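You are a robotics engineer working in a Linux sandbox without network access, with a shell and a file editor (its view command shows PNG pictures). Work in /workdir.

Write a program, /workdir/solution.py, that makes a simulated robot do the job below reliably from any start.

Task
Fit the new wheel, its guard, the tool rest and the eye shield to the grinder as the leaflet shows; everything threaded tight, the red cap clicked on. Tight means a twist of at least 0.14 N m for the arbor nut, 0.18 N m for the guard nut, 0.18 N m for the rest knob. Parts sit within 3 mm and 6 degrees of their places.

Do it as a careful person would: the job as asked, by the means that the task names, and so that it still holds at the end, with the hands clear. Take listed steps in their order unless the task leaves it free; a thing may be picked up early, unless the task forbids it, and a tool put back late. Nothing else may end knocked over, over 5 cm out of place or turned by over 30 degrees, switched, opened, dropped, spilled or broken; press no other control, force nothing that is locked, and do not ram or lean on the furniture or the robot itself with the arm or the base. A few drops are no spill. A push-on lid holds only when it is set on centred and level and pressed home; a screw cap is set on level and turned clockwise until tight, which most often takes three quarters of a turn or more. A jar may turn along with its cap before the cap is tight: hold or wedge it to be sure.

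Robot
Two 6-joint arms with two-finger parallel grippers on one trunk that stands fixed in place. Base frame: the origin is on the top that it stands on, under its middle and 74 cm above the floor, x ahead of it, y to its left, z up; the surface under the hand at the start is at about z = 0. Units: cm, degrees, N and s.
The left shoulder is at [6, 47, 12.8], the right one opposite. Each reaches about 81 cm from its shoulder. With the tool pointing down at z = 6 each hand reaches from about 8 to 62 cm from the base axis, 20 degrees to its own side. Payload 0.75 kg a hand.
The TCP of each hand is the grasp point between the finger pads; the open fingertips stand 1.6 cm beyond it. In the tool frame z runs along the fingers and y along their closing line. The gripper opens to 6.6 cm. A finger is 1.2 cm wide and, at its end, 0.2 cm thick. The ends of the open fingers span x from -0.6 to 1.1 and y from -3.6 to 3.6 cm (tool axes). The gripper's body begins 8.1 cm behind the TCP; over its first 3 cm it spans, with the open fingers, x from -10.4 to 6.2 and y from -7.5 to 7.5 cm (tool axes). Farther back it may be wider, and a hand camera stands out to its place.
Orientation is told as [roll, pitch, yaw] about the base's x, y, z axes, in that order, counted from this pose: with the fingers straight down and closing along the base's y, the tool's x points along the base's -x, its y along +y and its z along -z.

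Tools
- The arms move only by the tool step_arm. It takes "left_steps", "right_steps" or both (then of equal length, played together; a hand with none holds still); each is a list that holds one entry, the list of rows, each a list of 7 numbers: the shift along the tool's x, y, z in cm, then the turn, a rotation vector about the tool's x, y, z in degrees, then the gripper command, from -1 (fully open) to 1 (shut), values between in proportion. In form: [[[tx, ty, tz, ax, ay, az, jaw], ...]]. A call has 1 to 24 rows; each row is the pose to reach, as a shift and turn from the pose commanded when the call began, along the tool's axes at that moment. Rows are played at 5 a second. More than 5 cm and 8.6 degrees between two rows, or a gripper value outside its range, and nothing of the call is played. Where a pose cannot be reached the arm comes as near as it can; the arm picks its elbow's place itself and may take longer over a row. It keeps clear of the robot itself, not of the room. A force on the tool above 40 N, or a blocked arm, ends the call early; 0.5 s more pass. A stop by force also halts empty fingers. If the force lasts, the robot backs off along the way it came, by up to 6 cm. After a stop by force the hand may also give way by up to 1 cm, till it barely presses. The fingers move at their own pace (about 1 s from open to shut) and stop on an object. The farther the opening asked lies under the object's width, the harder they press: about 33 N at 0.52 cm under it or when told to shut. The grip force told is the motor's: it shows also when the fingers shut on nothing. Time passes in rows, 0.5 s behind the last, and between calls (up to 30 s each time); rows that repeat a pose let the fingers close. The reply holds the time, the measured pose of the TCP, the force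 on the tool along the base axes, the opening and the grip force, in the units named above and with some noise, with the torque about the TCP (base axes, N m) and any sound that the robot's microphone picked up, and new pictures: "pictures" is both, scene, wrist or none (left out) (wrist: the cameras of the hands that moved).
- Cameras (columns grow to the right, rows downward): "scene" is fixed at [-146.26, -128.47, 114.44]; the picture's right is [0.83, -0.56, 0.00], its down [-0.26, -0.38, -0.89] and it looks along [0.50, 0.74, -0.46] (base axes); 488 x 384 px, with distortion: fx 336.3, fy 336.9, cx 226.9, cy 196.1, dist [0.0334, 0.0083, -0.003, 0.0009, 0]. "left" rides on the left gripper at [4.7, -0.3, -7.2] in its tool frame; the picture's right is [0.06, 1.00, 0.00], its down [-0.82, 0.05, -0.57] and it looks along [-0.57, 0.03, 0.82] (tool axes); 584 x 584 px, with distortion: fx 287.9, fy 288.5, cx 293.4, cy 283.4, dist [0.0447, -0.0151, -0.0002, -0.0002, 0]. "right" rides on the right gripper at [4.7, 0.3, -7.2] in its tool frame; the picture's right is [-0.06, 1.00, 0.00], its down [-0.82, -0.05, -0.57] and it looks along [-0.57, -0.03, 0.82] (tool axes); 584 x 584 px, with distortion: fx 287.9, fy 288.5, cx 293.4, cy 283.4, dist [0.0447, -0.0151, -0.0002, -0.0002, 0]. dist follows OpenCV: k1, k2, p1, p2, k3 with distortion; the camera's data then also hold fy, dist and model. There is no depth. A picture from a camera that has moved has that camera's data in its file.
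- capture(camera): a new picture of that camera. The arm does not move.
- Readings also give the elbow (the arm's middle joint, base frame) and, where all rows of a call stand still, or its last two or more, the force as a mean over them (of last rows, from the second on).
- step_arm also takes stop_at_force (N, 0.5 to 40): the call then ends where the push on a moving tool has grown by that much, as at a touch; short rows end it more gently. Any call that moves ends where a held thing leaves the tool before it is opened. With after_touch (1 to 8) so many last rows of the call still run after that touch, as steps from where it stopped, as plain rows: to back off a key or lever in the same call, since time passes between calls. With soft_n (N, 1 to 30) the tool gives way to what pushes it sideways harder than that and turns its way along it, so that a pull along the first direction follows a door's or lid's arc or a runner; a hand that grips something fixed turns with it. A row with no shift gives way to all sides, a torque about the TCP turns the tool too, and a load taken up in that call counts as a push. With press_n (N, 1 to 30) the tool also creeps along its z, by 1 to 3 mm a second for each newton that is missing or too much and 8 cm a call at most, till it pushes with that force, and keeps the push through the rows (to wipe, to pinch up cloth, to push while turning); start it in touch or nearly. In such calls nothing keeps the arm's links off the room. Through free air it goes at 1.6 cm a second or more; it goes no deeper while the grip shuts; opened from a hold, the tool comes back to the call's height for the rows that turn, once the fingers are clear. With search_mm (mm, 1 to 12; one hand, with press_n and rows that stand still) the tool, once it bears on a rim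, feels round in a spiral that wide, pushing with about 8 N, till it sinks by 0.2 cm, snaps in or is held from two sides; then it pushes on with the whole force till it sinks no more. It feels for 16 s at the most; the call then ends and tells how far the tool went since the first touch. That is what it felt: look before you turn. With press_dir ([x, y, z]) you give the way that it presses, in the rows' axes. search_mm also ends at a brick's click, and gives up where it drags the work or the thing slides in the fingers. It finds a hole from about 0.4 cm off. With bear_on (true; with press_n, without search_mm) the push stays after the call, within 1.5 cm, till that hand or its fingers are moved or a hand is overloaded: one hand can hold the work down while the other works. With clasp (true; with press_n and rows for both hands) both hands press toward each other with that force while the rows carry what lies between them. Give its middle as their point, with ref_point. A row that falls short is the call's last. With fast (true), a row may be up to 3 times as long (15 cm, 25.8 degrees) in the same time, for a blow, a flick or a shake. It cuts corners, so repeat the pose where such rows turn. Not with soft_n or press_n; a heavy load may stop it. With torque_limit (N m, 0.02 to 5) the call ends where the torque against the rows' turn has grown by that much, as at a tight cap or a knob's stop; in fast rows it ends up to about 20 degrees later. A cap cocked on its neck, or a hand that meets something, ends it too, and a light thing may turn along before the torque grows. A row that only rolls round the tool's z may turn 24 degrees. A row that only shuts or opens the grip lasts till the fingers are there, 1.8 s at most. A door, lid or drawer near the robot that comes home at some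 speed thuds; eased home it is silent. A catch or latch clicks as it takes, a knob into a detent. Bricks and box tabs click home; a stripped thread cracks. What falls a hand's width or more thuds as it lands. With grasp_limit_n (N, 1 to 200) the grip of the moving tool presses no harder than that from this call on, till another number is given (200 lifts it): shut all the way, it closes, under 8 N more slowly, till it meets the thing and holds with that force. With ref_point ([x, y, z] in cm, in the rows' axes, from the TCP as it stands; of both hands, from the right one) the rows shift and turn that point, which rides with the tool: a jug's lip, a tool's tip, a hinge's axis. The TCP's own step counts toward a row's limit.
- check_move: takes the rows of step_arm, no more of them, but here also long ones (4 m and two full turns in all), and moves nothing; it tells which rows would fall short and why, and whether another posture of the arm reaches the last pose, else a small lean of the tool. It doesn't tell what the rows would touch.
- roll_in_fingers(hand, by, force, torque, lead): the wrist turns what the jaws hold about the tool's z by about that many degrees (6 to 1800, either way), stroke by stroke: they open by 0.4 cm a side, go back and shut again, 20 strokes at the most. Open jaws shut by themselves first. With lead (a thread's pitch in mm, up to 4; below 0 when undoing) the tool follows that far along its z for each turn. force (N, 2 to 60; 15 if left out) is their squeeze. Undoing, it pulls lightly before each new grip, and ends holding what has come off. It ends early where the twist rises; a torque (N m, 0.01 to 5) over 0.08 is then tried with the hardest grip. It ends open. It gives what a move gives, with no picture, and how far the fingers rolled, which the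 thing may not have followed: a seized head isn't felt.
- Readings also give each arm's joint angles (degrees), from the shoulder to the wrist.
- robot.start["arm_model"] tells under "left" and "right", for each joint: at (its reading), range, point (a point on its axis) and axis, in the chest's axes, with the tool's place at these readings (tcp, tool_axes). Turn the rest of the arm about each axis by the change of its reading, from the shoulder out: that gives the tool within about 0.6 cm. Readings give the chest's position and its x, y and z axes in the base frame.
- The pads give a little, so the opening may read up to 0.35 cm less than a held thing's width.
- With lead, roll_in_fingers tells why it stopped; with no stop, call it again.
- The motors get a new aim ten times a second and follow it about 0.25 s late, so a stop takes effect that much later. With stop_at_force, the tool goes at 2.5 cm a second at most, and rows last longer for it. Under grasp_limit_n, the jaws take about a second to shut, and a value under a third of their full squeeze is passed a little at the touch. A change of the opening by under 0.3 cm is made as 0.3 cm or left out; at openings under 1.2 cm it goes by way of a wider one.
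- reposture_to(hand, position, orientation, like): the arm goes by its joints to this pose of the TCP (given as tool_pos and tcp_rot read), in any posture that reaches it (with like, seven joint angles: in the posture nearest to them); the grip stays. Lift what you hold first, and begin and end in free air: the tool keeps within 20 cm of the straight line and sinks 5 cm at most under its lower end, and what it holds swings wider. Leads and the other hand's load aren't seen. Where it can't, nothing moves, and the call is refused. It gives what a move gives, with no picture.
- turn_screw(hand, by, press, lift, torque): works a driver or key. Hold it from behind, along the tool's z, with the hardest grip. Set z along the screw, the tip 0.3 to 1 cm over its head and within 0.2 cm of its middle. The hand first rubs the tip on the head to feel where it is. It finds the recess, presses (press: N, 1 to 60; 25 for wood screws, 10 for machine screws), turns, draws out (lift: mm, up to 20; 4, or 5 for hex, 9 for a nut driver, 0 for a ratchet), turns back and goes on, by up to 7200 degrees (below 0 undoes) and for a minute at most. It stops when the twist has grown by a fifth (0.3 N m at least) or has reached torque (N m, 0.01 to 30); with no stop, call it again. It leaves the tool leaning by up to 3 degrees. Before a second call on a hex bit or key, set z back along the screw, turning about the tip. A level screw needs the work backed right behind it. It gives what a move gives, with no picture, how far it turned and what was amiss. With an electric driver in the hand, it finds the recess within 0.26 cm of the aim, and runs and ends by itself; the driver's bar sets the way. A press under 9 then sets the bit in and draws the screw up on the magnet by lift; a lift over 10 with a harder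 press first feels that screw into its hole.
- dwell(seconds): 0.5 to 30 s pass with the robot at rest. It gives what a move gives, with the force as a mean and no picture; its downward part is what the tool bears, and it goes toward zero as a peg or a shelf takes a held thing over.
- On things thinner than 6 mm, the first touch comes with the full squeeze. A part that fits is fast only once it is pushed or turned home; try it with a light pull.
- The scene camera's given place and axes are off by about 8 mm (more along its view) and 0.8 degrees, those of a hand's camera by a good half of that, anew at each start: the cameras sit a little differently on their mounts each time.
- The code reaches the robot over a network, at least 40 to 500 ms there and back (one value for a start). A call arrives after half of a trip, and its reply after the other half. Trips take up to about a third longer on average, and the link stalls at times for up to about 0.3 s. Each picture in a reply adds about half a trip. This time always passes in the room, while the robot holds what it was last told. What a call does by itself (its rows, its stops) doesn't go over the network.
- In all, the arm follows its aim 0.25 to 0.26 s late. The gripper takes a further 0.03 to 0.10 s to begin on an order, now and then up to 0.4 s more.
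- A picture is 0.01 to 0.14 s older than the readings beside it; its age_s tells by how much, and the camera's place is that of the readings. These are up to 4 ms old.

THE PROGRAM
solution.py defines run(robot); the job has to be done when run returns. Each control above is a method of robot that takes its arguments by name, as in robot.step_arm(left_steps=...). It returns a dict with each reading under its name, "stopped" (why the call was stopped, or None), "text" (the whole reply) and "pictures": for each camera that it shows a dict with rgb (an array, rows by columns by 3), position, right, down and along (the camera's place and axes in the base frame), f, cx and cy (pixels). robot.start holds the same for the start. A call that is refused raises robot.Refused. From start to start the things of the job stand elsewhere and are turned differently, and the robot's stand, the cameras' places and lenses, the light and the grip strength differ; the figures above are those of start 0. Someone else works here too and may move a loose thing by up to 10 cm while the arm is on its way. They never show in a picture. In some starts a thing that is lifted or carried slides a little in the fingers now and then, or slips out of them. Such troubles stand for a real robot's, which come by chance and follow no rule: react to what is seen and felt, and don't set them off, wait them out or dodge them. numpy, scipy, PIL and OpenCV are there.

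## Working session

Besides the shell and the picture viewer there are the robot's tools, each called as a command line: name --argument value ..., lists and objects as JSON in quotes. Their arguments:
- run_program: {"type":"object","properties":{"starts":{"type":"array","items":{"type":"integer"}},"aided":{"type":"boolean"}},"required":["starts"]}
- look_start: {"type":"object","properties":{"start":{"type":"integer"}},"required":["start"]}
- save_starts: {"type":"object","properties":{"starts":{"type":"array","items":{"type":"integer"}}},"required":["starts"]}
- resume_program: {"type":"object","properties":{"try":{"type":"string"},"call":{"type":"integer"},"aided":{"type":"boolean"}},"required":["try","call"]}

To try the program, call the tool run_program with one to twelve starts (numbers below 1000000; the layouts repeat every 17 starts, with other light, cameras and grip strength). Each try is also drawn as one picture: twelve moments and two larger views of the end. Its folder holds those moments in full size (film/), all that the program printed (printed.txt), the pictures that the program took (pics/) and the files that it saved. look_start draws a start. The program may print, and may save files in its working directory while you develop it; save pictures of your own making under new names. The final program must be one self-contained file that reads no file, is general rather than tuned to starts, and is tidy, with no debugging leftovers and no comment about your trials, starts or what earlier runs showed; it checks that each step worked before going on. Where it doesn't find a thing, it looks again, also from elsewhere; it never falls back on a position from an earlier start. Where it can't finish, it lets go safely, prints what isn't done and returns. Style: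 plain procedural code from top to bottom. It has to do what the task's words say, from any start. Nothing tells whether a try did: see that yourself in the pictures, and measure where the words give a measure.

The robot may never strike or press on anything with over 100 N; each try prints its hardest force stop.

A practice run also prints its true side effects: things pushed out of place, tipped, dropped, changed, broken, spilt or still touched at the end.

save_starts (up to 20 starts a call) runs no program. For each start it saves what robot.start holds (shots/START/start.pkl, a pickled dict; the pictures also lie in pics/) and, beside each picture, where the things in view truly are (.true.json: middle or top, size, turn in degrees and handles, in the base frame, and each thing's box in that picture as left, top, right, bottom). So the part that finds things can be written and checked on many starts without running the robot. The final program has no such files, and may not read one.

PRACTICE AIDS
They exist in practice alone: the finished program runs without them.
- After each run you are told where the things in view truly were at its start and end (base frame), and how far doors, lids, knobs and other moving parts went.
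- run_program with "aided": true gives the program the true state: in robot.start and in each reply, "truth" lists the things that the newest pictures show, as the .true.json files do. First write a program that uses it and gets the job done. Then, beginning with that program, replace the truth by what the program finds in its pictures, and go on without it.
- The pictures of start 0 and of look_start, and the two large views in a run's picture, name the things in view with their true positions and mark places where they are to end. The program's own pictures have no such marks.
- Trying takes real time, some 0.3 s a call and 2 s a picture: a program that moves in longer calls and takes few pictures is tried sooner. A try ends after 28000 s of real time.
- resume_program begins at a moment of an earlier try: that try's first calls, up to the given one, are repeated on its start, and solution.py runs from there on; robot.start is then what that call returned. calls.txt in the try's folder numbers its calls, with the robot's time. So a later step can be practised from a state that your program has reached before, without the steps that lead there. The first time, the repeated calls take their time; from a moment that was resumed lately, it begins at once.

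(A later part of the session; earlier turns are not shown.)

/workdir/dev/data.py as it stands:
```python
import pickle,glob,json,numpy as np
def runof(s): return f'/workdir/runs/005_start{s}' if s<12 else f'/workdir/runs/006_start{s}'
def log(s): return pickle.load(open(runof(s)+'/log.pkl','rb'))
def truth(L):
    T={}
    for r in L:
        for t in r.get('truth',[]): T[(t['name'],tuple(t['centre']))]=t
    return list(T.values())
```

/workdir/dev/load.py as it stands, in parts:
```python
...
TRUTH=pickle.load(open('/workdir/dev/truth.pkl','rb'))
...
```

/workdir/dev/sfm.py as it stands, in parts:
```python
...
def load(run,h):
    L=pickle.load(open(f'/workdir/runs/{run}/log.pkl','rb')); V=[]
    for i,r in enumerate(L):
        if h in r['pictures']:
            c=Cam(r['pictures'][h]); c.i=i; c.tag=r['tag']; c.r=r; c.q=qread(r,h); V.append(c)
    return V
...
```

```bash
cd /workdir && cat src/s3_cam.py src/s3b_fit.py src/s4_cal.py
```

```text
# ----------------------------------------------------------------------------- pictures

def make_view(reply, hand, picture):
    """A hand camera's picture with its lens, the arm's state and the camera's true pose."""
    q = read_joints(reply, hand)
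    view = {'hand': hand, 'q': q, 'opening': float(reply[hand + '_gripper_width']), 'rgb': np.asarray(picture['rgb'], np.uint8),
            'focal': np.array([picture['f'], picture.get('fy', picture['f'])], float),
            'centre': np.array([picture['cx'], picture['cy']], float),
            'dist': np.array(picture.get('dist', np.zeros(5)), float)}
    pose_view(view)
    return view


def pose_view(view):
    view['tool'] = true_tool(view['hand'], view['q'])
    view['pose'] = true_camera(view['hand'], view['q'])


def to_pixels(view, local):
    """Pixels of points given in the camera's frame; points behind it land far outside the picture."""
    depth = np.maximum(local[..., 2], .3)
    x, y = np.clip(local[..., 0] / depth, -1.6, 1.6), np.clip(local[..., 1] / depth, -1.6, 1.6)
    k1, k2, p1, p2, k3 = view['dist']
    r2 = np.minimum(x * x + y * y, 2.3)
    gain = 1 + r2 * (k1 + r2 * (k2 + r2 * k3))
    pixels = np.stack([x * gain + 2 * p1 * x * y + p2 * (r2 + 2 * x * x), y * gain + p1 * (r2 + 2 * y * y) + 2 * p2 * x * y], -1)
    return np.where(local[..., 2:] > .3, pixels * view['focal'] + view['centre'], -999.)


def project(view, points):
    return to_pixels(view, (np.asarray(points, float) - view['pose'][0]) @ view['pose'][1])


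def local_rays(view, pixels):
    lens = np.array([[view['focal'][0], 0, view['centre'][0]], [0, view['focal'][1], view['centre'][1]], [0, 0, 1.]])
    flat = cv2.undistortPoints(np.asarray(pixels, float).reshape(-1, 1, 2), lens, view['dist']).reshape(-1, 2)
    return np.c_[flat, np.ones(len(flat))]


def hit_level(camera, rays, height):
    """Where rays of a camera, given in its own frame, meet a level plane."""
    rays = rays @ camera[1].T
    return camera[0] + rays * ((height - camera[0][2]) / np.minimum(rays[:, 2], -1e-3))[:, None]


def in_picture(view, pixels, margin=4):
    rows, columns = view['rgb'].shape[:2]
    return ((pixels[..., 0] > margin) & (pixels[..., 0] < columns - 1 - margin)
            & (pixels[..., 1] > margin) & (pixels[..., 1] < rows - 1 - margin))


def sample(image, pixels, mode=cv2.INTER_LINEAR):
    """Values of an image at a two-dimensional array of pixels."""
    return cv2.remap(image, np.ascontiguousarray(pixels, np.float32), None, mode, borderMode=cv2.BORDER_CONSTANT)


def level_grid(low, high, step, height):
    x, y = np.meshgrid(np.arange(low[0], high[0], step, dtype=np.float32), np.arange(low[1], high[1], step, dtype=np.float32))
    return np.dstack([x, y, np.full_like(x, height)])




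# ----------------------------------------------------------------------------- fitting models to edges

def visible_edges(view, things, others=(), spacing=3.):
    """Points and tangents of the things' edges that the view should show, some pixels apart."""
    eye, found = view['pose'][0], []
    for shape, (origin, axes) in things:
        edges = shape['edges']
        sight = (eye - origin) @ axes - edges[:, :3]
        first, second = (sight * edges[:, 6:9]).sum(1) > 0, (sight * edges[:, 9:12]).sum(1) > 0
        edges = edges[np.where(edges[:, 12] > 0, first != second, first | second)]
        points, tangents = origin + edges[:, :3] @ axes.T, edges[:, 3:6] @ axes.T
        pixels = project(view, points)
        length = np.linalg.norm(project(view, points + EDGE_STEP * tangents) - pixels, axis=1) * in_picture(view, pixels)
        keep = np.diff(np.floor(np.cumsum(np.minimum(length, spacing)) / spacing), prepend=0) > 0
        lift = .025 * (edges[keep, 6:9] + edges[keep, 9:12] * (1, 1, 0) + (0, 0, .5)) @ axes.T
        found.append(np.c_[points[keep], tangents[keep], points[keep] + lift])
    found = np.vstack(found)
    found = found[~behind_fingers(view, found[:, :3])]
    found = found[~hidden_by(list(things) + list(others), found[:, 6:], eye)]
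    return found[:, :3], found[:, 3:6]


def edge_normals(view, points, tangents):
    pixels = project(view, points)
    along = project(view, points + .02 * tangents) - pixels
    return pixels, along[:, ::-1] * (1, -1) / (np.linalg.norm(along, axis=1)[:, None] + 1e-9)


def contrast(change, level):
    """How plain an edge is, from 0 to 1; a change of colour counts more than one of brightness."""
    change = change / (level + 14)
    grey = change.mean(-1)
    strength = grey ** 2 + 3 * ((change - grey[..., None]) ** 2).sum(-1)
    return strength / (strength + .11 ** 2)


def edge_peaks(view, pixels, normals, reach):
    """For each point, the three plainest edges across it: their offsets in pixels and their weights."""
    steps = np.arange(-reach - 1.5, reach + 1.6, .5)
    lines = pixels[:, None] + steps[None, :, None] * normals[:, None]
    beside = normals[:, None, ::-1] * (1, -1)
    colours = sum(sample(view['rgb'], lines + shift * beside).astype(np.float32) for shift in (-1.6, -.55, .55, 1.6)) / 4
    change = colours[:, 4:] - colours[:, :-4]
    weight = contrast(change, (colours[:, 4:] + colours[:, :-4]).mean(-1, keepdims=True) / 2) * in_picture(view, lines[:, 2:-2], 2)
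    size = np.sqrt(change.mean(-1) ** 2 + 3 * ((change - change.mean(-1, keepdims=True)) ** 2).sum(-1))
    before, here, after = size[:, :-2], size[:, 1:-1], size[:, 2:]
    weight = weight[:, 1:-1] * ((here > before) & (here >= after))
    offset = steps[3:-3] + .25 * np.clip((before - after) / np.minimum(before - 2 * here + after, -1e-6), -1, 1)
    best = np.argsort(-weight * np.exp(-(offset / reach) ** 2), axis=1)[:, :3]
    return np.take_along_axis(offset, best, 1), np.take_along_axis(weight, best, 1)


def moved(pose, step):
    """The pose shifted and turned about its own origin."""
    return pose[0] + step[:3], rot_vec(step[3:]) @ pose[1]


def pixel_slopes(view, points, centre):
    """How the points' pixels move for each of the six steps of a body that turns about centre."""
    pixels = project(view, points)
    shift = np.stack([project(view, points + .01 * unit) - pixels for unit in np.eye(3)], -1) / .01
    return np.concatenate([shift, np.radians(np.cross((points - centre)[:, None], shift))], -1)


def refine(sights, pose, spread, reaches=(4., 2.5, 1.5), prior=None):
    """Pulls a body onto the edges in its pictures.

    sights holds (view, points, tangents) for the body at pose; spread tells how unsure each of its six
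    steps from prior is. Returns the pose, how well the edges agree (0 to 1), and the steps' covariance.
    """
    sights = [(view, (points - pose[0]) @ pose[1], tangents @ pose[1]) for view, points, tangents in sights if len(points)]
    prior, stiffness = prior or pose, np.diag(1 / np.maximum(np.asarray(spread, float), 1e-4) ** 2)
    if not sights:
        return pose, 0., np.linalg.inv(stiffness)
    for reach in reaches:
        parts = []
        for view, points, tangents in sights:
            points = pose[0] + points @ pose[1].T
            pixels, normals = edge_normals(view, points, tangents @ pose[1].T)
            parts.append((np.einsum('ni,nik->nk', normals, pixel_slopes(view, points, pose[0])), *edge_peaks(view, pixels, normals, reach + 1)))
        slopes, offsets, weights = [np.vstack(column) for column in zip(*parts)]
        step, so_far = np.zeros(6), pose_error(pose, prior)
        for blur in np.maximum(np.array([.6, .6, .45, .45, .35, .35]) * reach, .6):
            miss = offsets - (slopes @ step)[:, None]
            share = weights * np.exp(-.5 * (miss / blur) ** 2)
            agreement = (weights * np.exp(-.5 * (miss / .9) ** 2)).max(1).mean()
            share /= share.sum(1, keepdims=True) + .25
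            normal = slopes.T @ (slopes * share.sum(1)[:, None]) / (2 * blur) ** 2 + stiffness
            step = step + np.linalg.solve(normal, slopes.T @ (share * miss).sum(1) / (2 * blur) ** 2 - stiffness @ (so_far + step))
        pose = moved(pose, step)
    return pose, float(agreement), np.linalg.inv(normal)


def edge_maps(view, low, high, blur):
    """Plainness of edges in eight directions, for a window of the picture."""
    window = cv2.GaussianBlur(view['rgb'][low[1]:high[1], low[0]:high[0]].astype(np.float32), (0, 0), .8)
    across, down = cv2.Sobel(window, -1, 1, 0, scale=.3), cv2.Sobel(window, -1, 0, 1, scale=.3)
    level = window.mean(-1, keepdims=True)
    direction = np.arange(8) * math.pi / 8
    maps = [contrast(across * math.cos(a) + down * math.sin(a), level) for a in direction]
    maps = [np.maximum(maps[k] - .7 * maps[(k + 4) % 8], 0) for k in range(8)]
    return np.stack([cv2.GaussianBlur(layer, (0, 0), blur) for layer in maps])


def search(sights, pose, steps, blur=1.):
    """Scores many small steps of a body by the edges under its outline. Returns the best pose and its score."""
    total, count = np.zeros(len(steps)), 0
    for view, points, tangents in sights:
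        if len(points) < 4:
            continue
        pixels, normals = edge_normals(view, points, tangents)
        layer = np.round(np.arctan2(normals[:, 1], normals[:, 0]) * 8 / math.pi).astype(int) % 8
        spots = (pixel_slopes(view, points, pose[0]).astype(np.float32) @ steps.T.astype(np.float32) + pixels[..., None].astype(np.float32) + .5).astype(np.int32)
        columns, rows = np.clip(spots[:, 0], 0, view['rgb'].shape[1] - 1), np.clip(spots[:, 1], 0, view['rgb'].shape[0] - 1)
        low = max(columns.min() - 4, 0), max(rows.min() - 4, 0)
        maps = edge_maps(view, low, (columns.max() + 5, rows.max() + 5), blur)
        total += maps[layer[:, None], rows - low[1], columns - low[0]].sum(0)
        count += len(points)
    return moved(pose, steps[total.argmax()]), total.max() / max(count, 1)


def step_grid(*axes):
    """All combinations of steps; each axis is (reach, step), or None where the body does not move."""
    values = [np.arange(-round(a[0] / a[1]), round(a[0] / a[1]) + 1) * a[1] if a else [0.] for a in axes + (None,) * (6 - len(axes))]
    grid = np.stack(np.meshgrid(*values), -1).reshape(-1, 6)
    return grid[np.argsort(np.abs(grid).sum(1), kind='stable')]


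def sights_of(views, things, others=(), spacing=3.):
    return [(view, *visible_edges(view, things, others, spacing)) for view in views]


# ----------------------------------------------------------------------------- self-calibration

CALIBRATION_SPREAD = np.array([1., 1., 1., 3., 3., 3., .3, .3, .5, .5, .5, .5])
TABLE_STEP = .12


def table_texture(view):
    """The table's fine grain as seen from above, a mask of where that is valid, and the picture's corner."""
    eye = view['pose'][0]
    reach = min(1.3 * eye[2], 45.)
    low = np.floor((eye[:2] - reach) / TABLE_STEP) * TABLE_STEP
    grid = level_grid(low, eye[:2] + reach, TABLE_STEP, 0.)
    pixels = project(view, grid)
    grey = cv2.cvtColor(view['rgb'], cv2.COLOR_RGB2GRAY).astype(np.float32)
    bright = cv2.GaussianBlur(grey, (0, 0), 2) > .33 * np.percentile(grey, 75)
    valid = in_picture(view, pixels) & (np.linalg.norm(grid[..., :2] - eye[:2], axis=-1) < reach)
    valid &= sample(cv2.erode(bright.astype(np.uint8), np.ones((7, 7), np.uint8)), pixels, cv2.INTER_NEAREST) > 0
    level = cv2.GaussianBlur(sample(np.log(grey + 6), pixels), (0, 0), .8)
    weight = valid.astype(np.float32)
    grain = (level - cv2.GaussianBlur(level * weight, (0, 0), 7) / (cv2.GaussianBlur(weight, (0, 0), 7) + 1e-4)) * weight
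    return (128 + 120 * np.tanh(grain / .12)).astype(np.uint8), cv2.erode(valid.astype(np.uint8), np.ones((11, 11), np.uint8)), low


def table_rays(view, spots):
    """Rays, in the camera's frame, to spots on the table as the view's present pose places them."""
    local = (np.c_[spots, np.zeros(len(spots))] - view['pose'][0]) @ view['pose'][1]
    return local / local[:, 2:]


def coarse_matches(views):
    """Pairs of rays to the same table marks, found by descriptors while the poses are still degrees off."""
    sift, marks, matches = cv2.SIFT_create(), [], []
    for view in views:
        texture, valid, low = table_texture(view)
        corners = cv2.goodFeaturesToTrack(cv2.GaussianBlur(texture, (0, 0), 1.2), 700, .004, 7, mask=valid, blockSize=5)
        corners = np.zeros((0, 2)) if corners is None else corners[:, 0]
        _, codes = sift.compute(texture, [cv2.KeyPoint(float(x), float(y), 5., 0.) for x, y in corners])
        marks.append((corners * TABLE_STEP + low, codes))
    for i, (spots_i, codes_i) in enumerate(marks):
        for j, (spots_j, codes_j) in enumerate(marks[:i]):
            if min(len(spots_i), len(spots_j)) < 20:
                continue
            unlike = (codes_i ** 2).sum(1)[:, None] + (codes_j ** 2).sum(1) - 2 * codes_i @ codes_j.T
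            unlike[np.abs(spots_i[:, None] - spots_j).max(-1) > 12] = 1e7
            nearest, best = unlike.argmin(1), np.partition(unlike, 1, axis=1)
            clear = (best[:, 0] < .65 * best[:, 1]) & (best[:, 1] < 1e7)
            if clear.sum() < 10:
                continue
            a, b = spots_i[clear], spots_j[nearest[clear]]
            fit, agree = cv2.estimateAffine2D(a, b, ransacReprojThreshold=.5)
            if fit is not None and agree.sum() >= 10 and np.abs(fit[:, :2] - np.eye(2)).max() < .3:
                agree = np.flatnonzero(agree)[:60]
                matches.append((i, j, table_rays(views[i], a[agree]), table_rays(views[j], b[agree])))
    return matches


def fine_matches(views):
    """Pairs of rays to the same table marks, found by tracking once the poses are nearly right."""
    textures, matches = [table_texture(view) for view in views], []
    for i, (texture_i, valid_i, low_i) in enumerate(textures):
        corners = cv2.goodFeaturesToTrack(cv2.GaussianBlur(texture_i, (0, 0), 1.2), 250, .004, 18, mask=valid_i, blockSize=7)
        for j, (texture_j, valid_j, low_j) in enumerate(textures[:i] if corners is not None else []):
            move = np.float32([[1, 0, round((low_j[0] - low_i[0]) / TABLE_STEP)], [0, 1, round((low_j[1] - low_i[1]) / TABLE_STEP)]])
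            shared = cv2.warpAffine(valid_j, move, valid_i.shape[::-1])[corners[:, 0, 1].astype(int), corners[:, 0, 0].astype(int)] > 0
            if shared.sum() < 10:
                continue
            other = cv2.warpAffine(texture_j, move, valid_i.shape[::-1], borderValue=128)
            start = corners[shared]
            end, found, misfit = cv2.calcOpticalFlowPyrLK(texture_i, other, start, None, winSize=(21, 21), maxLevel=1)
            good = (found[:, 0] > 0) & (misfit[:, 0] < 16) & (np.abs(end - start).max((1, 2)) < 6)
            if good.sum() >= 8:
                matches.append((i, j, table_rays(views[i], start[good, 0] * TABLE_STEP + low_i),
                                table_rays(views[j], end[good, 0] * TABLE_STEP + low_i)))
    return matches


def solve_calibration(views, matches, scales, finger_terms=None):
    """Sets both arms' errors so that matched rays meet on the table. Returns how far they miss (cm)."""
    def misses(errors):
        cameras = [true_camera(v['hand'], v['q'], errors[12 * HANDS.index(v['hand']):][:12]) for v in views]
        return np.vstack([(hit_level(cameras[i], a, 0.) - hit_level(cameras[j], b, 0.))[:, :2] for i, j, a, b in matches])

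    errors = np.concatenate([calibration[hand] for hand in HANDS])
    prior = np.diag(1 / np.tile(CALIBRATION_SPREAD, 2) ** 2)
    for scale in scales:
        miss = misses(errors)
        slope = np.stack([(misses(errors + 1e-3 * unit) - miss).ravel() / 1e-3 for unit in np.eye(24)], 1)
        weight = np.repeat(1 / (1 + (miss ** 2).sum(1) / scale ** 2) ** 2, 2) / .15 ** 2
        normal, pull = slope.T @ (slope * weight[:, None]) + prior, slope.T @ (weight * miss.ravel()) + prior @ errors
        for hand, (mount, sureness) in (finger_terms or {}).items():
            part = slice(12 * HANDS.index(hand) + 6, 12 * HANDS.index(hand) + 12)
            normal[part, part] += sureness
            pull[part] += sureness @ (errors[part] - mount)
        errors = errors - np.linalg.solve(normal, pull)
    for hand in HANDS:
        calibration[hand] = errors[12 * HANDS.index(hand):][:12]
    for view in views:
        pose_view(view)
    return np.linalg.norm(misses(errors), axis=1)


def finger_outline(opening):
    """Points and tangents, in the tool frame, of the fingers' edges that stand out against the table."""
    corners = FINGER_CORNERS[:6] + (0, opening / 2, 0)
    lines = [(a, b, 8) for a, b in zip(corners[:, 2] - (0, .02, 0), corners[1:, 2] - (0, .02, 0))]
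    lines[0] = (corners[0, 2] - (0, .07, 0),) + lines[0][1:]
    if opening > 3:
        lines += [(corners[0, 0], corners[5, 0], 30), (corners[0, 0] + (.2, 0, 0), corners[0, 1] - (.2, 0, 0), 6)]
    points = np.vstack([np.linspace(a, b, 2 * count + 1)[1::2] for a, b, count in lines])
    tangents = np.vstack([np.tile((b - a) / norm(b - a), (count, 1)) for a, b, count in lines])
    return np.vstack([points, points * (1, -1, 1)]), np.vstack([tangents, tangents * (1, -1, 1)])


def mount_from_fingers(hand, views):
    """The camera's errors on its mount as the outline of the fingers tells them, and how sure that is."""
    nominal, mount = camera_mount(hand, np.zeros(12)), camera_mount(hand, calibration[hand])

    def errors(fingers):
        position, axes = compose(invert(fingers), mount)
        return np.r_[position - nominal[0], vec_of(nominal[1].T @ axes)]

    sights = [(dict(view, pose=mount), *finger_outline(view['opening'])) for view in views if view['hand'] == hand]
    fingers, _, covariance = refine(sights, upright(0, 0), [.15, .15, .15, .5, .5, .5], (12, 7, 4, 2.5, 1.5))
    slope = np.stack([(errors(moved(fingers, 1e-3 * unit)) - errors(fingers)) / 1e-3 for unit in np.eye(6)], 1)
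    return errors(fingers), np.linalg.inv(slope @ (covariance + np.diag([.012, .012, .012, .04, .04, .04]) ** 2) @ slope.T)


def calibrate(views):
    """Finds the arms' and cameras' errors from the survey. Returns whether the result is sound."""
    matches = coarse_matches(views)
    if len(matches) < 10:
        return False
    solve_calibration(views, matches, (10., 3., 1., .5, .3))
    fingers = {hand: mount_from_fingers(hand, views) for hand in HANDS}
    matches = fine_matches(views)
    return len(matches) >= 10 and np.median(solve_calibration(views, matches, (.3, .2, .15, .15), fingers)) < .2
```

```bash
cd /workdir && cat dev/load.py dev/x2.py dev/e1.py dev/x_survey.py dev/fit_grinder.py dev/fit_parts.py
```

```text
import sys,glob,pickle,time
sys.path.insert(0,'/workdir/dev')
for _f in sorted(glob.glob('/workdir/src/s*.py')): exec(compile(open(_f).read(),_f,'exec'))
np.set_printoptions(precision=2,suppress=True,linewidth=200)
from data import log as loadlog, runof
from mont import mont
TRUTH=pickle.load(open('/workdir/dev/truth.pkl','rb'))
def views_of(L,tags=None):
    V=[]; last=None
    for i,r in enumerate(L):
        if 'left_joint angles' in r: last=r
        for h in HANDS:
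            if h in r['pictures'] and (tags is None or r['tag'] in tags):
                v=make_view(last,h,r['pictures'][h]); v['tag']=r['tag']; v['i']=i; V.append(v)
    return V
def bgr(v): return v['rgb'][...,::-1].copy()
def usecal(s): calibration.update(pickle.load(open(f'/workdir/dev/cal{s}.pkl','rb')))
def zoom(v,box,k,gamma=.6,grid=20,draw=None):
    im=bgr(v) if isinstance(v,dict) else v
    x0,y0,x1,y1=[int(b) for b in box]
    im=cv2.warpAffine(im,np.float32([[k,0,-x0*k+(k-1)/2],[0,k,-y0*k+(k-1)/2]]),(int((x1-x0)*k),int((y1-y0)*k)),flags=cv2.INTER_CUBIC)
    im=(255*(im/255.)**gamma).astype(np.uint8)
    f=lambda p:(np.asarray(p,float)-[x0,y0])*k+(k-1)/2
    if grid:
        for x in range(-(-x0//grid)*grid,x1,grid):
            for y in range(-(-y0//grid)*grid,y1,grid): cv2.circle(im,tuple(int(round(c)) for c in f((x,y))),1,(0,255,0),-1)
            cv2.putText(im,str(x),(int(f((x,0))[0])-12,10),0,.35,(0,255,0),1)
        for y in range(-(-y0//grid)*grid,y1,grid): cv2.putText(im,str(y),(0,int(f((0,y))[1])+4),0,.35,(0,255,0),1)
    for pts,col in draw or []:
        for p in f(np.reshape(pts,(-1,2))):
            if 0<=p[0]<im.shape[1]-1 and 0<=p[1]<im.shape[0]-1: cv2.circle(im,(int(p[0]*16),int(p[1]*16)),10,col,-1,cv2.LINE_AA,4)
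    return im
def tri(obs):
    A=np.zeros((3,3)); b=np.zeros(3)
    for v,uv in obs:
        d=v['pose'][1]@local_rays(v,[uv])[0]; d/=norm(d); P=np.eye(3)-np.outer(d,d); A+=P; b+=P@v['pose'][0]
    X=np.linalg.solve(A,b); return X,np.array([norm(project(v,X)-uv) for v,uv in obs]).round(1)
def overlay(v,things,box=None,k=2,others=(),gamma=.7,grid=0,spacing=3,size=None):
    p,t=visible_edges(v,things,others,spacing); px=project(v,p)
    if box is None:
        if not len(px): px=np.array([[292.,292]])
        c=(px.min(0)+px.max(0))/2; r=(px.max(0)-px.min(0)).max()/2*1.15+6; box=(c[0]-r,c[1]-r,c[0]+r,c[1]+r)
    if size: k=size/(int(box[2])-int(box[0]))
    im=zoom(v,box,k,gamma,grid,[(px,(0,255,0))])
    return im
def parfit(build,p0,views,free=None,viewspread=None,iters=(3,2,1.5,1.5,1.5),sd=.15,others=()):
    """build(p)->things; fits dict p (keys in free) with optional per-view camera corrections"""
    p=dict(p0); keys=list(free or p)
    def allpts(p): 
        T=build(p); return np.vstack([o+m['edges'][:,:3]@R.T for m,(o,R) in T]),T
    from scipy.spatial import cKDTree
    for reach in iters:
        P,T=allpts(p); D=[]
        for k in keys:
            for e in (1e-5,-1e-5,1e-7):
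                Q,_=allpts({**p,k:p[k]+e})
                if Q.shape==P.shape: D.append((Q-P)/e); break
            else: D.append(np.zeros_like(P)); print('topology',k)
        D=np.stack(D,-1); tree=cKDTree(P); n=len(keys); N=n+6*len(views); rows=[]
        for i,v in enumerate(views):
            pts,tg=visible_edges(v,T,others,2.5)
            if not len(pts): continue
            px,nr=edge_normals(v,pts,tg); S=np.einsum('ni,nik->nk',nr,pixel_slopes(v,pts,v['pose'][0])); J=np.zeros((len(pts),N))
            J[:,:n]=np.einsum('ni,nik->nk',S[:,:3],D[tree.query(pts)[1]]); J[:,n+6*i:n+6*i+6]=-S
            rows.append((J,*edge_peaks(v,px,nr,reach+1)))
        J,O,W=[np.vstack(c) for c in zip(*rows)]
        pri=np.r_[[sd*(20 if k.startswith(('yaw','a_')) else 1) for k in keys],np.tile(viewspread if viewspread is not None else [1e-4]*6,len(views))]
        so=np.r_[np.zeros(n),np.concatenate([pose_error(v['pose'],v.setdefault('pose0',v['pose'])) for v in views])]; x=np.zeros(N)
        for blur in np.maximum(np.array([.6,.6,.45,.45,.35,.35])*reach,.6):
            m=O-(J@x)[:,None]; sh=W*np.exp(-.5*(m/blur)**2); ag=sh.max(1).mean(); sh/=sh.sum(1,keepdims=True)+.25
            A=J.T@(J*sh.sum(1)[:,None])/(2*blur)**2+np.diag(1/pri**2); x+=np.linalg.solve(A,J.T@(sh*m).sum(1)/(2*blur)**2-(so+x)/pri**2)
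        for i,k in enumerate(keys): p[k]+=x[i]
        for i,v in enumerate(views): v['pose']=moved(v['pose'],x[n+6*i:n+6*i+6])
    s=np.sqrt(np.diag(np.linalg.inv(A)))
    print('agree',round(ag,3),' '.join(f'{k}={p[k]:.2f}'+(f'(?{s[i]:.2f})' if s[i]>.04 and not k.startswith(('yaw','a_')) else '') for i,k in enumerate(keys)))
    return p


import pickle,time
np.set_printoptions(precision=2,suppress=True,linewidth=200)
S={'last':None,'jaw':{'left':-1.,'right':-1.},'log':[],'cmd':{}}
OUT=open('out.txt','w')
def say(*a): print(*a,file=OUT,flush=True)
def keep(r,tag=None):
    S['last']={**(S['last'] or {}),**r}; r['cmd']=dict(S['cmd']); r['tag']=tag; r['jaw']=dict(S['jaw']); S['log'].append(r); return r
def qn(h): return read_joints(S['last'],h)
def begin(robot):
    keep(robot.start); S['robot']=robot
    for h in HANDS: S['cmd'][h]=(forward(h,qn(h))[0],TOOL_DOWN)
def send(h,poses,tag=None,**kw):
    p0,Ra=S['cmd'][h]
    rows=[[*map(float,Ra.T@(p-p0)),*map(float,vec_of(Ra.T@R)),float(S['jaw'][h])] for p,R in poses]
    r=S['robot'].step_arm(**{h+'_steps':[rows]},**kw); S['cmd'][h]=poses[-1]
    return keep(r,tag)
def odd(r): return {k:r[k] for k in r if not k.startswith(('left_','right_','chest')) and 'joints allow' not in k and k not in('text','truth','pictures','cmd','tag','jaw')}
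def movej(h,q,hold=1,tag=None,**kw):
    q0=inverse(h,S['cmd'][h]); q=np.array(q,float); n=1
    while True:
        ps=[forward(h,q0+(q-q0)*i/n) for i in range(n+1)]
        if max(max(norm(a[0]-b[0])/4.0,norm(vec_of(a[1].T@b[1]))/8) for a,b in zip(ps,ps[1:]))<=1: break
        n+=1
    ps=ps[1:]+[ps[-1]]*hold
    while len(ps)>24: send(h,ps[:20]); ps=ps[20:]
    return send(h,ps,tag,**kw)
def line(h,p,n,hold=0,tag=None,**kw):
    p0,R=S['cmd'][h]; return send(h,[(p0+(np.array(p)-p0)*min(i+1,n)/n,R) for i in range(n+hold)],tag,**kw)
def save(): pickle.dump(S['log'],open('log.pkl','wb'))
def run(robot):
    begin(robot); h='right'
    P=np.array([38,-4,30.]); R=tool_axes(53,32); A=rot_z(53)
    def start():
        movej(h,inverse(h,(P+[0,0,3],R))); line(h,P,4,1); return forward(h,qn(h))[0]
    for n in (1,3):
        start(); o=[]
        for k in range(1,17): line(h,P-[0,0,.15*k],n); o.append((forward(h,qn(h))[0]-S['cmd'][h][0])@A)
        say('descent rows',n); say(np.array(o).T)
    start(); o=[]
    for k in range(1,7): line(h,P-[0,0,.5*k],3); o.append((forward(h,qn(h))[0]-S['cmd'][h][0])@A)
    say('descent .5'); say(np.array(o).T)
    for j in (0,2,3,4):
        start(); q=inverse(h,S['cmd'][h]); q0=qn(h); o=[]
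        for d in np.r_[np.arange(0,.8,.06),np.arange(.78,-.3,-.06)]: send(h,[forward(h,q+d*np.eye(6)[j])]); o.append([d,*(qn(h)-q0)])
        say('joint',j,'lag0',q-q0); say((np.array(o).T*100).round().astype(int))
    save()
import numpy as np, pickle, time, math
from scipy.spatial.transform import Rotation as Rot
np.set_printoptions(precision=2,suppress=True,linewidth=200)
R0=np.diag([-1.,1.,-1.])
def rx(a): c,s=math.cos(math.radians(a)),math.sin(math.radians(a)); return np.array([[1,0,0],[0,c,-s],[0,s,c]])
def ry(a): c,s=math.cos(math.radians(a)),math.sin(math.radians(a)); return np.array([[c,0,s],[0,1,0],[-s,0,c]])
def rz(a): c,s=math.cos(math.radians(a)),math.sin(math.radians(a)); return np.array([[c,-s,0],[s,c,0],[0,0,1]])
def rpy(r,p,y): return rz(y)@ry(p)@rx(r)@R0
def ori(az,tilt): return rz(az)@ry(-tilt)@R0
SH={'left':np.array([6,47,12.8]),'right':np.array([6,-47,12.8])}
M=np.array([[0,0,1.],[0,1,0],[-1,0,0]])
LO=np.array([-175,-104,2,-175,-105,-175.]); HI=np.array([175,70,178,175,126,175.])
def fk(h,q):
    R1=rz(q[0]); e=SH[h]+R1@ry(q[1])@[5.955,0,30]; R3=R1@ry(q[1]+q[2]-90); w=e+R3@[30,0,0]
    R=R3@rx(q[3])@ry(q[4])@rx(q[5])@M
    return w+20*R[:,2],R
def ik(h,p,R):
    w=p-20*R[:,2]-SH[h]; q1=math.degrees(math.atan2(w[1],w[0])); r=math.hypot(w[0],w[1]); d=np.linalg.norm(w); a=math.hypot(5.955,30)
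    c=(d*d-a*a-900)/(60*a)
    if c>1: return None
    bend=math.acos(c); off=math.degrees(math.atan2(5.955,30))
    q2=math.degrees(math.atan2(r,w[2])-math.atan2(30*math.sin(bend),a+30*c))-off; q3=math.degrees(bend)+off
    W=(rz(q1)@ry(q2+q3-90)).T@R@M.T
    q5=math.degrees(math.acos(np.clip(W[0,0],-1,1))); q4=math.degrees(math.atan2(W[1,0],-W[2,0])); q6=math.degrees(math.atan2(W[0,1],W[0,2]))
    return np.array([q1,q2,q3,q4,q5,q6])
def qread(r,h):
    q=np.array(r[h+'_joint angles'])[[0,1,3,4,5,6]]
    return q*[-1,1,1,-1,1,-1] if h=='left' else q
S={'last':None,'jaw':{'left':-1.,'right':-1.},'log':[],'cmd':{}}
def pose(h):
    r=S['last']; return np.array(r[h+'_tool_pos'],float), rpy(*r[h+'_tcp_rot'])
def keep(r,tag=None):
    S['last']={**(S['last'] or {}),**r}; r['cmd']=dict(S['cmd']); r['tag']=tag; r['jaw']=dict(S['jaw']); S['log'].append(r); return r
def begin(robot):
    keep(robot.start)
    for h in SH: S['cmd'][h]=pose(h)
def send(robot,h,poses,tag=None,**kw):
    p0,Ra=S['cmd'][h]
    rows=[[*map(float,Ra.T@(p-p0)),*map(float,Rot.from_matrix(Ra.T@R).as_rotvec(degrees=True)),float(S['jaw'][h])] for p,R in poses]
    kw={k:v for k,v in kw.items() if v is not None}
    r=robot.step_arm(**{h+'_steps':[rows]},**kw); S['cmd'][h]=poses[-1]
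    keep(r,tag)
    odd=[k+': '+str(r[k]) for k in r if not k.startswith(('left_','right_','chest')) and 'joints allow' not in k and k not in('stopped','text','time','truth','pictures','cmd','tag','jaw')]
    qc=ik(h,*poses[-1])
    if S.get("v",1): print(len(S["log"])-1,tag,h,'cmd',poses[-1][0],'err',pose(h)[0]-poses[-1][0],'dq',qread(r,h)-qc if qc is not None else None,'F',r[h+'_wrist_force'],'w',r[h+'_gripper_width'],r['stopped'],odd,'t',r['time'])
    return r
def move(robot,h,p,R,jaw=None,step=3.0,astep=7.0,hold=1,pictures=None,tag=None,**kw):
    if jaw is not None: S['jaw'][h]=jaw
    p=np.array(p,float); p0,Ra=S['cmd'][h]
    q=ik(h,p,R)
    if q is None or (q<LO+2).any() or (q>HI-2).any(): print('UNREACHABLE',h,p,q); return None
    w=Rot.from_matrix(Ra.T@R).as_rotvec(degrees=True)
    n=max(1,int(np.ceil(max(np.linalg.norm(p-p0)/step,np.linalg.norm(w)/astep))))
    ps=[(p0+(p-p0)*(i+1)/n,Ra@Rot.from_rotvec(w*(i+1)/n,degrees=True).as_matrix()) for i in range(n)]+[(p,R)]*hold
    while len(ps)>24: send(robot,h,ps[:20],**kw); ps=ps[20:]
    return send(robot,h,ps,tag,pictures=pictures,**kw)
def movej(robot,h,q,hold=1,pictures=None,tag=None,**kw):
    q0=ik(h,*S['cmd'][h]); q=np.array(q,float); n=1
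    while True:
        ps=[fk(h,q0+(q-q0)*i/n) for i in range(n+1)]
        if max(max(np.linalg.norm(a[0]-b[0])/4.0,np.degrees(Rot.from_matrix(a[1].T@b[1]).magnitude())/8) for a,b in zip(ps,ps[1:]))<=1: break
        n+=1
    ps=ps[1:]+[ps[-1]]*hold
    while len(ps)>24: send(robot,h,ps[:20],**kw); ps=ps[20:]
    return send(robot,h,ps,tag,pictures=pictures,**kw)
def goj(robot,h,p,R,**kw):
    q=ik(h,np.array(p,float),R)
    if q is None or (q<LO+2).any() or (q>HI-2).any(): print('UNREACHABLE',h,p,q); return None
    return movej(robot,h,q,**kw)
def save(): pickle.dump(S['log'],open('log.pkl','wb'))
SURVEY=[((30,47,31),0,0,-1),((20,66,28),35,-5,-1),((42,58,29),20,5,-1),((42,36,29),-10,0,-1),((44,22,27),-80,20,-1),((35,14,27),-45,15,-1),((30,18,28),10,10,1),((18,14,28),-70,5,-1),((14,22,28),0,0,-1),((18,26,28),-130,5,-1),((30,34,29),-75,10,1),((30,36,29),55,10,0)]
def both(robot,T,jaw,pictures):
    P={}
    n=1
    while True:
        ok=True
        for h in SH:
            q0=ik(h,*S['cmd'][h]); q=ik(h,*T[h]); ps=[fk(h,q0+(q-q0)*i/n) for i in range(n+1)]; P[h]=ps[1:]+ps[-1:]
            ok&=max(max(np.linalg.norm(a[0]-b[0])/4.0,np.degrees(Rot.from_matrix(a[1].T@b[1]).magnitude())/8) for a,b in zip(ps,ps[1:]))<=1
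        if ok: break
        n+=1
    for k in range(0,n+1,24):
        kw={}
        for h in SH:
            p0,Ra=S['cmd'][h]; S['jaw'][h]=jaw[h]
            kw[h+'_steps']=[[[*map(float,Ra.T@(p-p0)),*map(float,Rot.from_matrix(Ra.T@R).as_rotvec(degrees=True)),float(jaw[h])] for p,R in P[h][k:k+24]]]; S['cmd'][h]=P[h][k:k+24][-1]
        if k+24>n: kw['pictures']=pictures
        r=keep(robot.step_arm(**kw),'survey')
        odd=[k+': '+str(r[k]) for k in r if 'reach' in k or 'short' in k]
        if odd or r['stopped']: print(len(S['log']),odd,r['stopped'])
def run(robot):
    begin(robot); S['v']=0; n=len(SURVEY)
    for i in range(n):
        T={};J={}
        for h,s,k in (('left',1,(i+4)%n),('right',-1,(i+10)%n)):
            p,az,tilt,J[h]=SURVEY[k]; T[h]=(np.array(p)*[1,s,1.],ori(az*s,tilt))
        both(robot,T,J,'wrist')
    save()
exec(open('/workdir/dev/load.py').read())
usecal(1)
L=pickle.load(open('/workdir/runs/004_start1/log.pkl','rb'))
V=views_of(L,['grinder'])
def pin(r,x,y,z0,z1,tr,ch): return [prism(circle(r,x,y),z0,z1-ch),prism(circle(tr,x,y),z1-.03,z1)]
def G(p):
    z=p['top']; b=z-p['thick']
    S=[prism(circle(p['R']),z-p['hub'],z,circle(p['rec'])),prism(circle(p['R']-.1),z-p['hub'],z-p['recd'],seen=False)]
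    for k in '012':
        S.append(prism(lug(p['a_'+k],3,p['lw'],p['r'+k],p['lr']),b,z)); x,y=turned([p['r'+k],0],p['a_'+k]); S+=pin(p['sr'],x,y,z,p['stop'],p['str'],p['sch'])
    S.append(prism(lug(p['a_p'],3,p['pw'],p['rp'],p['pr']),b,z))
    S.append(prism(turned(rectangle(-p['ps'],p['ps'],-p['ps'],p['ps']),p['a_ps'])+turned([p['rp'],0],p['a_p']),z,p['ptop']))
    S+=pin(p['tr'],*turned([p['rp'],0],p['a_p']),p['ptop'],p['ttop'],p['ttr'],.15)
    S.append(prism(np.vstack([(-3.5,p['w0']),circle(.5,p['wx']+.5,p['w1'],107,180),circle(.5,p['wx']+.5,p['w2']+.5,180,270),(p['w3'],p['w2']),(-2.5,p['w4'])]),b,z))
    S+=pin(p['kr'],p['kx'],p['ky'],z,p['ktop'],p['ktr'],p['sch']); S+=pin(p['jr'],p['jx'],p['jy'],z,p['jtop'],p['jtr'],p['jch'])
    S.append(prism(circle(p['shr']),z-p['recd'],p['shz'])); S+=pin(p['r'],0,0,p['shz'],p['tip'],p['tipr'],p['ch'])
    S.append(prism(rectangle(p['fx0'],p['fx1'],p['fy0'],p['fy1']),2.5,p['fz']))
    S.append(prism(circle(4.2),3,z-p['hub'],seen=False)); S.append(prism(rectangle(-3.2,3,-8,-3),3,10,seen=False))
    return [(model(*S),upright(p['x'],p['y'],0,0))]
p=dict(x=40.23,y=-22.16,top=12.45,thick=.8,hub=1.6,R=5,rec=1.8,recd=1.1,a_0=-.6,a_1=113.4,a_2=-114.6,r0=8.2,r1=8.2,r2=8.2,lw=3,lr=.9,sr=.3,stop=18.4,str=.2,sch=.2,a_p=141,rp=10.1,pw=3.2,pr=1,ps=.5,a_ps=141.5,ptop=18,tr=.3,ttop=18.9,ttr=.2,
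 w0=.9,wx=-10.75,w1=-1.75,w2=-6.95,w3=-8.3,w4=-3.8,kr=.3,kx=-9.3,ky=-5.8,ktop=13.9,ktr=.2,jr=.3,jx=-9.3,jy=-3.2,jtop=13.3,jtr=.2,jch=.1,shr=.75,shz=13.6,r=.6,tip=18,tipr=.5,ch=.15,fx0=-5,fx1=5,fy0=-8.9,fy1=-7.9,fz=11.4)
p=parfit(G,p,V,None,[.06,.06,.06,.15,.15,.15],iters=(6,4,3,2,1.5,1.5,1.5))
T=G(p); pickle.dump((p,[v['pose'] for v in V]),open('/tmp/gr.pkl','wb'))
print(np.array([pose_error(v['pose'],v['pose0']) for v in V]))
mont([overlay(V[k],T,size=800,spacing=2) for k in (5,6,11,12)],'/tmp/m.png',2,True)
exec(open('/workdir/dev/load.py').read())
LOG={}
def getviews(s,name):
    usecal(s)
    if s not in LOG: LOG[s]=views_of(pickle.load(open(f'/workdir/runs/004_start{s}/log.pkl','rb')))
    V=[dict(v) for v in LOG[s] if v['tag']==name]
    c=np.mean([v['pose'][0] for v in V],0)
    t=min([t for t in TRUTH[s] if t['name']==name],key=lambda t:norm(t['centre']-c))
    return V,t
ims=[]
def go(s,name,build,p,off=(0,0),free=None,yaw=True,show=(0,1,2)):
    V,t=getviews(s,name); o=rot_z(t['yaw'])@[*off,0]+t['centre']
    p=dict(x=o[0],y=o[1],yaw=t['yaw']+90,**p)
    B=lambda p:[(model(*build(p)),upright(p['x'],p['y'],t['foot_top_z'][0],p['yaw']))]
    T=B(p)
    for v in V:
        S=sights_of([v],T); ps,_=search(S,T[0][1],step_grid((.25,.03),(.25,.03))); v['pose']=shifted(v['pose'],T[0][1][0]-ps[0])
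    print(name,end=' '); p=parfit(B,p,V,[k for k in p if yaw or k!='yaw'],[.08,.08,.05,.15,.15,.15],iters=(3,2,1.5,1.5)); T=B(p)
    for k in show: ims.append(overlay(V[k],T,size=330,spacing=2)[::-1,::-1])
def gplate(p,z0,z1,holes=()):
    S=[prism(np.vstack([circle(p['R'],0,0,p['a_0'],p['a_1']),circle(p['r'],0,0,p['a_1'],p['a_0']+360)]),z0,z1,*holes)]
    for a in (0,115,-115): S.append(prism(lug(a,6,p['lw'],8.1,p['lr']),z0,z1,circle(p['h'],*turned([8.1,0],a))))
    return S
gp=dict(R=7,r=3.5,a_0=-140,a_1=130,lw=2.5,lr=1.05,h=.38)
go(2,'guard back',lambda p:gplate(p,0,p['t'],[circle(p['bi'])])+[ring(2*p['bo'],2*p['bi'],p['t'],p['bz'])],dict(gp,t=.35,bi=1.95,bo=2.4,bz=1.3),(0,-2.3))
go(1,'guard hood',lambda p:gplate(p,p['z0'],p['z1'])+[prism(circle(p['k']),p['z1'],p['kz']),prism(np.vstack([circle(p['R'],0,0,p['a_0'],p['a_1']),circle(p['wi'],0,0,p['a_1'],p['a_0'])]),0,p['z0'])],dict(gp,z0=4.5,z1=4.8,k=2.2,kz=6.1,wi=6.7),(.1,-2.1))
go(2,'tool rest',lambda p:[prism(rectangle(p['x0'],p['x1'],p['y0'],p['y1']),0,p['t'],circle(p['h']),circle(p['h'],0,p['d'])),prism(rectangle(p['x0'],p['x2'],p['y1'],p['y2']),p['z0'],p['z1'])],dict(x0=-1.4,x1=1.4,y0=-1.55,y1=3.65,t=.5,h=.37,d=2.4,x2=2.9,y2=4.15,z0=0.01,z1=5.2),(1.2,-.95))
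go(1,'spark guard',lambda p:[prism([(-p['a'],p['a']),(-p['a'],-p['b']),(p['cx'],p['cy']),(p['dx'],p['dy']),(p['b'],p['a'])],0,p['t'],rectangle(-p['h'],p['h'],-p['h'],p['h'])),prism(turned(rectangle(p['f0'],p['f1'],-p['ft'],p['ft'])+[0,p['fo']],p['a_f']),p['t'],p['z'])],dict(a=1.12,b=1.0,cx=2.1,cy=-2.4,dx=2.4,dy=-2.1,t=.4,h=.46,f0=1.4,f1=3.3,ft=.15,fo=0,a_f=-42,z=4.2),(-.57,-.3))
go(2,'eye shield',lambda p:[prism(rectangle(-p['a'],p['a'],-p['a'],p['a']),p['z0'],p['z1'],rectangle(-p['h'],p['h'],-p['h'],p['h'])),prism(turned(rectangle(p['f0'],p['f1'],-p['ft'],p['ft'])+[0,p['fo']],p['a_f']),p['p0'],p['p1'])],dict(a=.85,h=.46,z0=0.01,z1=4.8,f0=1.0,f1=7.0,ft=.15,fo=0,a_f=-140,p0=.01,p1=4.7),(-2.0,2.5),show=(0,1))
def knob(p):
    a=np.radians(np.arange(32)*11.25); r=p['r']+p['w']*np.cos(4*a)
    return [prism(np.c_[r*np.cos(a),r*np.sin(a)],p['z0'],p['z1']),prism(circle(p['n']),0,p['z0'])]
go(1,'rest knob',knob,dict(r=1.35,w=.13,z0=1.3,z1=2.45,n=.7))
R=lambda p:[ring(p['D'],p['d'],0,p['h'])]
go(1,'guard nut',lambda p:[ring(p['D'],p['d'],p['z0'],p['h']),ring(p['n'],p['d'],0,p['z0'])],dict(D=2.55,d=.66,z0=.7,h=1.6,n=1.3),yaw=False,show=(2,))
go(1,'guard sleeve',R,dict(D=1.3,d=.72,h=4.5),yaw=False,show=(2,))
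go(2,'wheel flange',R,dict(D=4.4,d=1.3,h=.8),yaw=False,show=(2,))
go(2,'motor bearing',lambda p:R(p)+[ring(p['a'],p['b'],p['h'],p['h']+.01)],dict(D=3.5,d=1.6,h=1.1,a=3.0,b=2.1),yaw=False,show=(2,))
go(2,'new grinding wheel',lambda p:R(p)+[ring(p['a'],p['d'],p['h'],p['h']+.01)],dict(D=12.5,d=2.6,h=1.6,a=6.3),yaw=False,show=(2,))
go(1,'peg board',lambda p:[prism(rectangle(-p['a'],p['a'],-p['b'],p['b']),0,p['t'])]+[prism(circle(p['r'],0,k*p['d']),p['t'],p['z']) for k in(-1,0,1)],dict(a=1.8,b=6,t=1.2,r=.25,d=4,z=2.8),show=(2,))
mont(ims,'/tmp/m.png',5)
```

View /workdir/start0/pics/000_scene.png

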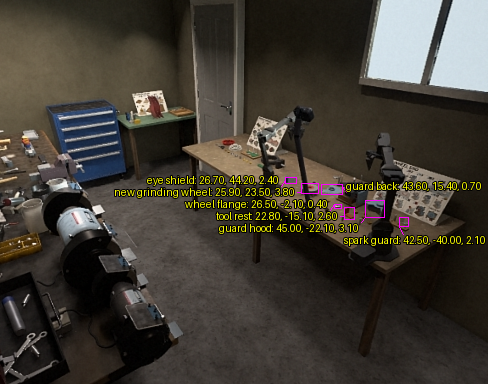

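```bash
cd /workdir && ls runs runs/004_start0 runs/004_start0/pics | head -80; python - <<'E'
exec(open('/workdir/dev/load.py').read())
L=pickle.load(open('/workdir/runs/004_start0/log.pkl','rb'))
print([(i,r['tag'],list(r['pictures'])) for i,r in enumerate(L) if r['pictures']])
for t in TRUTH[0]: print({k:(np.round(v,1).tolist() if not isinstance(v,str) else v) for k,v in t.items() if k in('name','centre','yaw','foot_top_z')})
E
```

```text
runs:
002_start1
003_start0
004_start0
004_start1
004_start2
005_start0
005_start1
005_start10
005_start11
005_start2
005_start3
005_start4
005_start5
005_start6
005_start7
005_start8
005_start9
006_start12
006_start13
006_start14
006_start15
006_start16
007_start0
007_start5
008_start0

runs/004_start0:
calls.txt
film
film.png
log.pkl
pics
printed.txt
solution.py

runs/004_start0/pics:
000_left.json
000_left.png
000_right.json
000_right.png
000_scene.json
000_scene.png
002_right.json
002_right.png
004_right.json
004_right.png
005_right.json
005_right.png
006_right.json
006_right.png
008_right.json
008_right.png
009_right.json
009_right.png
010_right.json
010_right.png
012_right.json
012_right.png
013_right.json
013_right.png
014_right.json
014_right.png
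016_right.json
016_right.png
017_right.json
017_right.png
018_right.json
018_right.png
020_right.json
020_right.png
[(0, None, ['scene', 'right', 'left']), (2, 'leaf', ['right']), (3, 'leaf', ['right']), (4, 'leaf', ['right']), (5, 'leaf', ['right']), (6, 'leaf', ['right']), (7, 'leaf', ['right']), (8, 'leaf', ['right']), (9, 'leaf', ['right']), (10, 'leaf', ['right']), (11, 'leaf', ['right']), (12, 'leaf', ['right']), (13, 'leaf', ['right']), (14, 'leaf', ['right']), (15, 'leaf', ['right'])]
{'name': 'guard back', 'centre': [43.6, 15.4, 0.7], 'yaw': -164.0, 'foot_top_z': [0.0, 1.3]}
{'name': 'shaft collar', 'centre': [40.6, 32.4, 0.5], 'yaw': -14.0, 'foot_top_z': [0.0, 1.0]}
{'name': 'wheel flange', 'centre': [62.2, 29.7, 0.4], 'yaw': -133.0, 'foot_top_z': [0.0, 0.8]}
{'name': 'wheel flange', 'centre': [26.5, -2.1, 0.4], 'yaw': -116.0, 'foot_top_z': [0.0, 0.8]}
{'name': 'wheel bush', 'centre': [29.3, -15.0, 0.8], 'yaw': 111.0, 'foot_top_z': [0.0, 1.6]}
{'name': 'new grinding wheel', 'centre': [25.9, 23.5, 3.8], 'yaw': -127.0, 'foot_top_z': [3.0, 4.6]}
{'name': 'guard sleeve', 'centre': [14.5, -16.2, 2.3], 'yaw': -147.0, 'foot_top_z': [0.0, 4.5]}
{'name': 'guard sleeve', 'centre': [41.0, -34.6, 2.3], 'yaw': 60.0, 'foot_top_z': [0.0, 4.5]}
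{'name': 'guard sleeve', 'centre': [19.5, -25.2, 2.3], 'yaw': -26.0, 'foot_top_z': [0.0, 4.5]}
{'name': 'guard hood', 'centre': [45.0, -22.1, 3.1], 'yaw': -91.0, 'foot_top_z': [0.0, 6.1]}
{'name': 'tool rest', 'centre': [22.8, -15.1, 2.6], 'yaw': -92.0, 'foot_top_z': [0.0, 5.2]}
{'name': 'spark guard', 'centre': [42.5, -40.0, 2.1], 'yaw': 72.0, 'foot_top_z': [0.0, 4.2]}
{'name': 'eye shield', 'centre': [26.7, 44.2, 2.4], 'yaw': 16.0, 'foot_top_z': [0.0, 4.8]}
{'name': 'arbor nut', 'centre': [49.9, 1.3, 0.6], 'yaw': -168.0, 'foot_top_z': [0.0, 1.2]}
{'name': 'guard nut', 'centre': [27.8, -22.1, 0.8], 'yaw': 156.0, 'foot_top_z': [0.0, 1.6]}
{'name': 'guard nut', 'centre': [26.2, 5.5, 0.8], 'yaw': -110.0, 'foot_top_z': [0.0, 1.6]}
{'name': 'guard nut', 'centre': [24.9, -28.2, 0.8], 'yaw': 100.0, 'foot_top_z': [0.0, 1.6]}
{'name': 'peg board', 'centre': [36.8, -39.5, 1.4], 'yaw': -90.0, 'foot_top_z': [0.0, 2.8]}
{'name': 'wheel end leaflet', 'centre': [64.0, -30.6, 13.3], 'yaw': -90.0, 'foot_top_z': [0.0, 26.5]}
{'name': 'post cap', 'centre': [32.7, -19.6, 0.7], 'yaw': -155.0, 'foot_top_z': [0.0, 1.4]}
{'name': 'rest knob', 'centre': [14.9, -2.9, 1.3], 'yaw': -59.0, 'foot_top_z': [0.0, 2.5]}
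{'name': 'motor bearing', 'centre': [11.0, 31.2, 0.6], 'yaw': -14.0, 'foot_top_z': [0.0, 1.1]}
{'name': 'wheel block', 'centre': [25.9, 23.5, 1.5], 'yaw': -127.0, 'foot_top_z': [0.0, 3.0]}
{'name': 'swivel head', 'centre': [40.0, 69.5, 3.3], 'yaw': -90.0, 'foot_top_z': [0.0, 6.6]}
```

```bash
cd /workdir && python dev/fit_grinder.py | cut -c1-900
```

```text
agree 0.628 x=40.17 y=-22.18 top=12.53 thick=0.86 hub=2.06 R=4.99 rec=1.83 recd=0.65 a_0=-0.27 a_1=114.73 a_2=-115.22 r0=8.12 r1=8.13 r2=8.12 lw=3.30 lr=0.99 sr=0.29 stop=18.34 str=0.19 sch=0.14 a_p=141.23 rp=9.98 pw=3.39 pr=1.00 ps=0.43 a_ps=129.30 ptop=18.19 tr=0.27 ttop=19.02 ttr=0.18 w0=0.99 wx=-10.83 w1=-1.66 w2=-6.96 w3=-8.39 w4=-3.66 kr=0.12 kx=-9.30 ky=-5.50 ktop=14.04 ktr=0.00 jr=0.29 jx=-9.43 jy=-2.97 jtop=13.27(?0.11) jtr=0.12(?0.15) jch=-0.09(?0.11) shr=0.76 shz=13.76 r=0.53 tip=18.00(?0.11) tipr=0.50 ch=0.01(?0.11) fx0=-5.18 fx1=5.04 fy0=-8.79 fy1=-7.86 fz=11.11
[[-0.04  0.01  0.04  0.06  0.07  0.18]
 [-0.    0.02  0.02  0.06  0.04  0.2 ]
 [-0.   -0.01  0.04  0.06  0.12  0.24]
 [ 0.01  0.    0.01  0.01  0.21  0.17]
 [-0.01  0.04  0.02 -0.02  0.11  0.17]
 [-0.01  0.02  0.06  0.06  0.24  0.21]
 [ 0.   -0.05 -0.01  0.01  0.13  0.08]
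 [ 0.01 -0.   -0.07 -0.01  0.11  0.18]
 [ 0.01  0.02 -0.01  0.08  0.04  0.21]
 [ 0.03 -0.02 -0.05  0.16  0.2   0.17]
 [ 0.03 -0.04 -0.01 -0.02  0.22  0.17]
 [ 0.01  0.11 -0.03 -0.13  0.01  0.18]
 [-0.02 -0.09  0.02  0.09  0.19  0.06]
 [-0.01 -0.    0.01 -0.08  0.14  0.11]]
```

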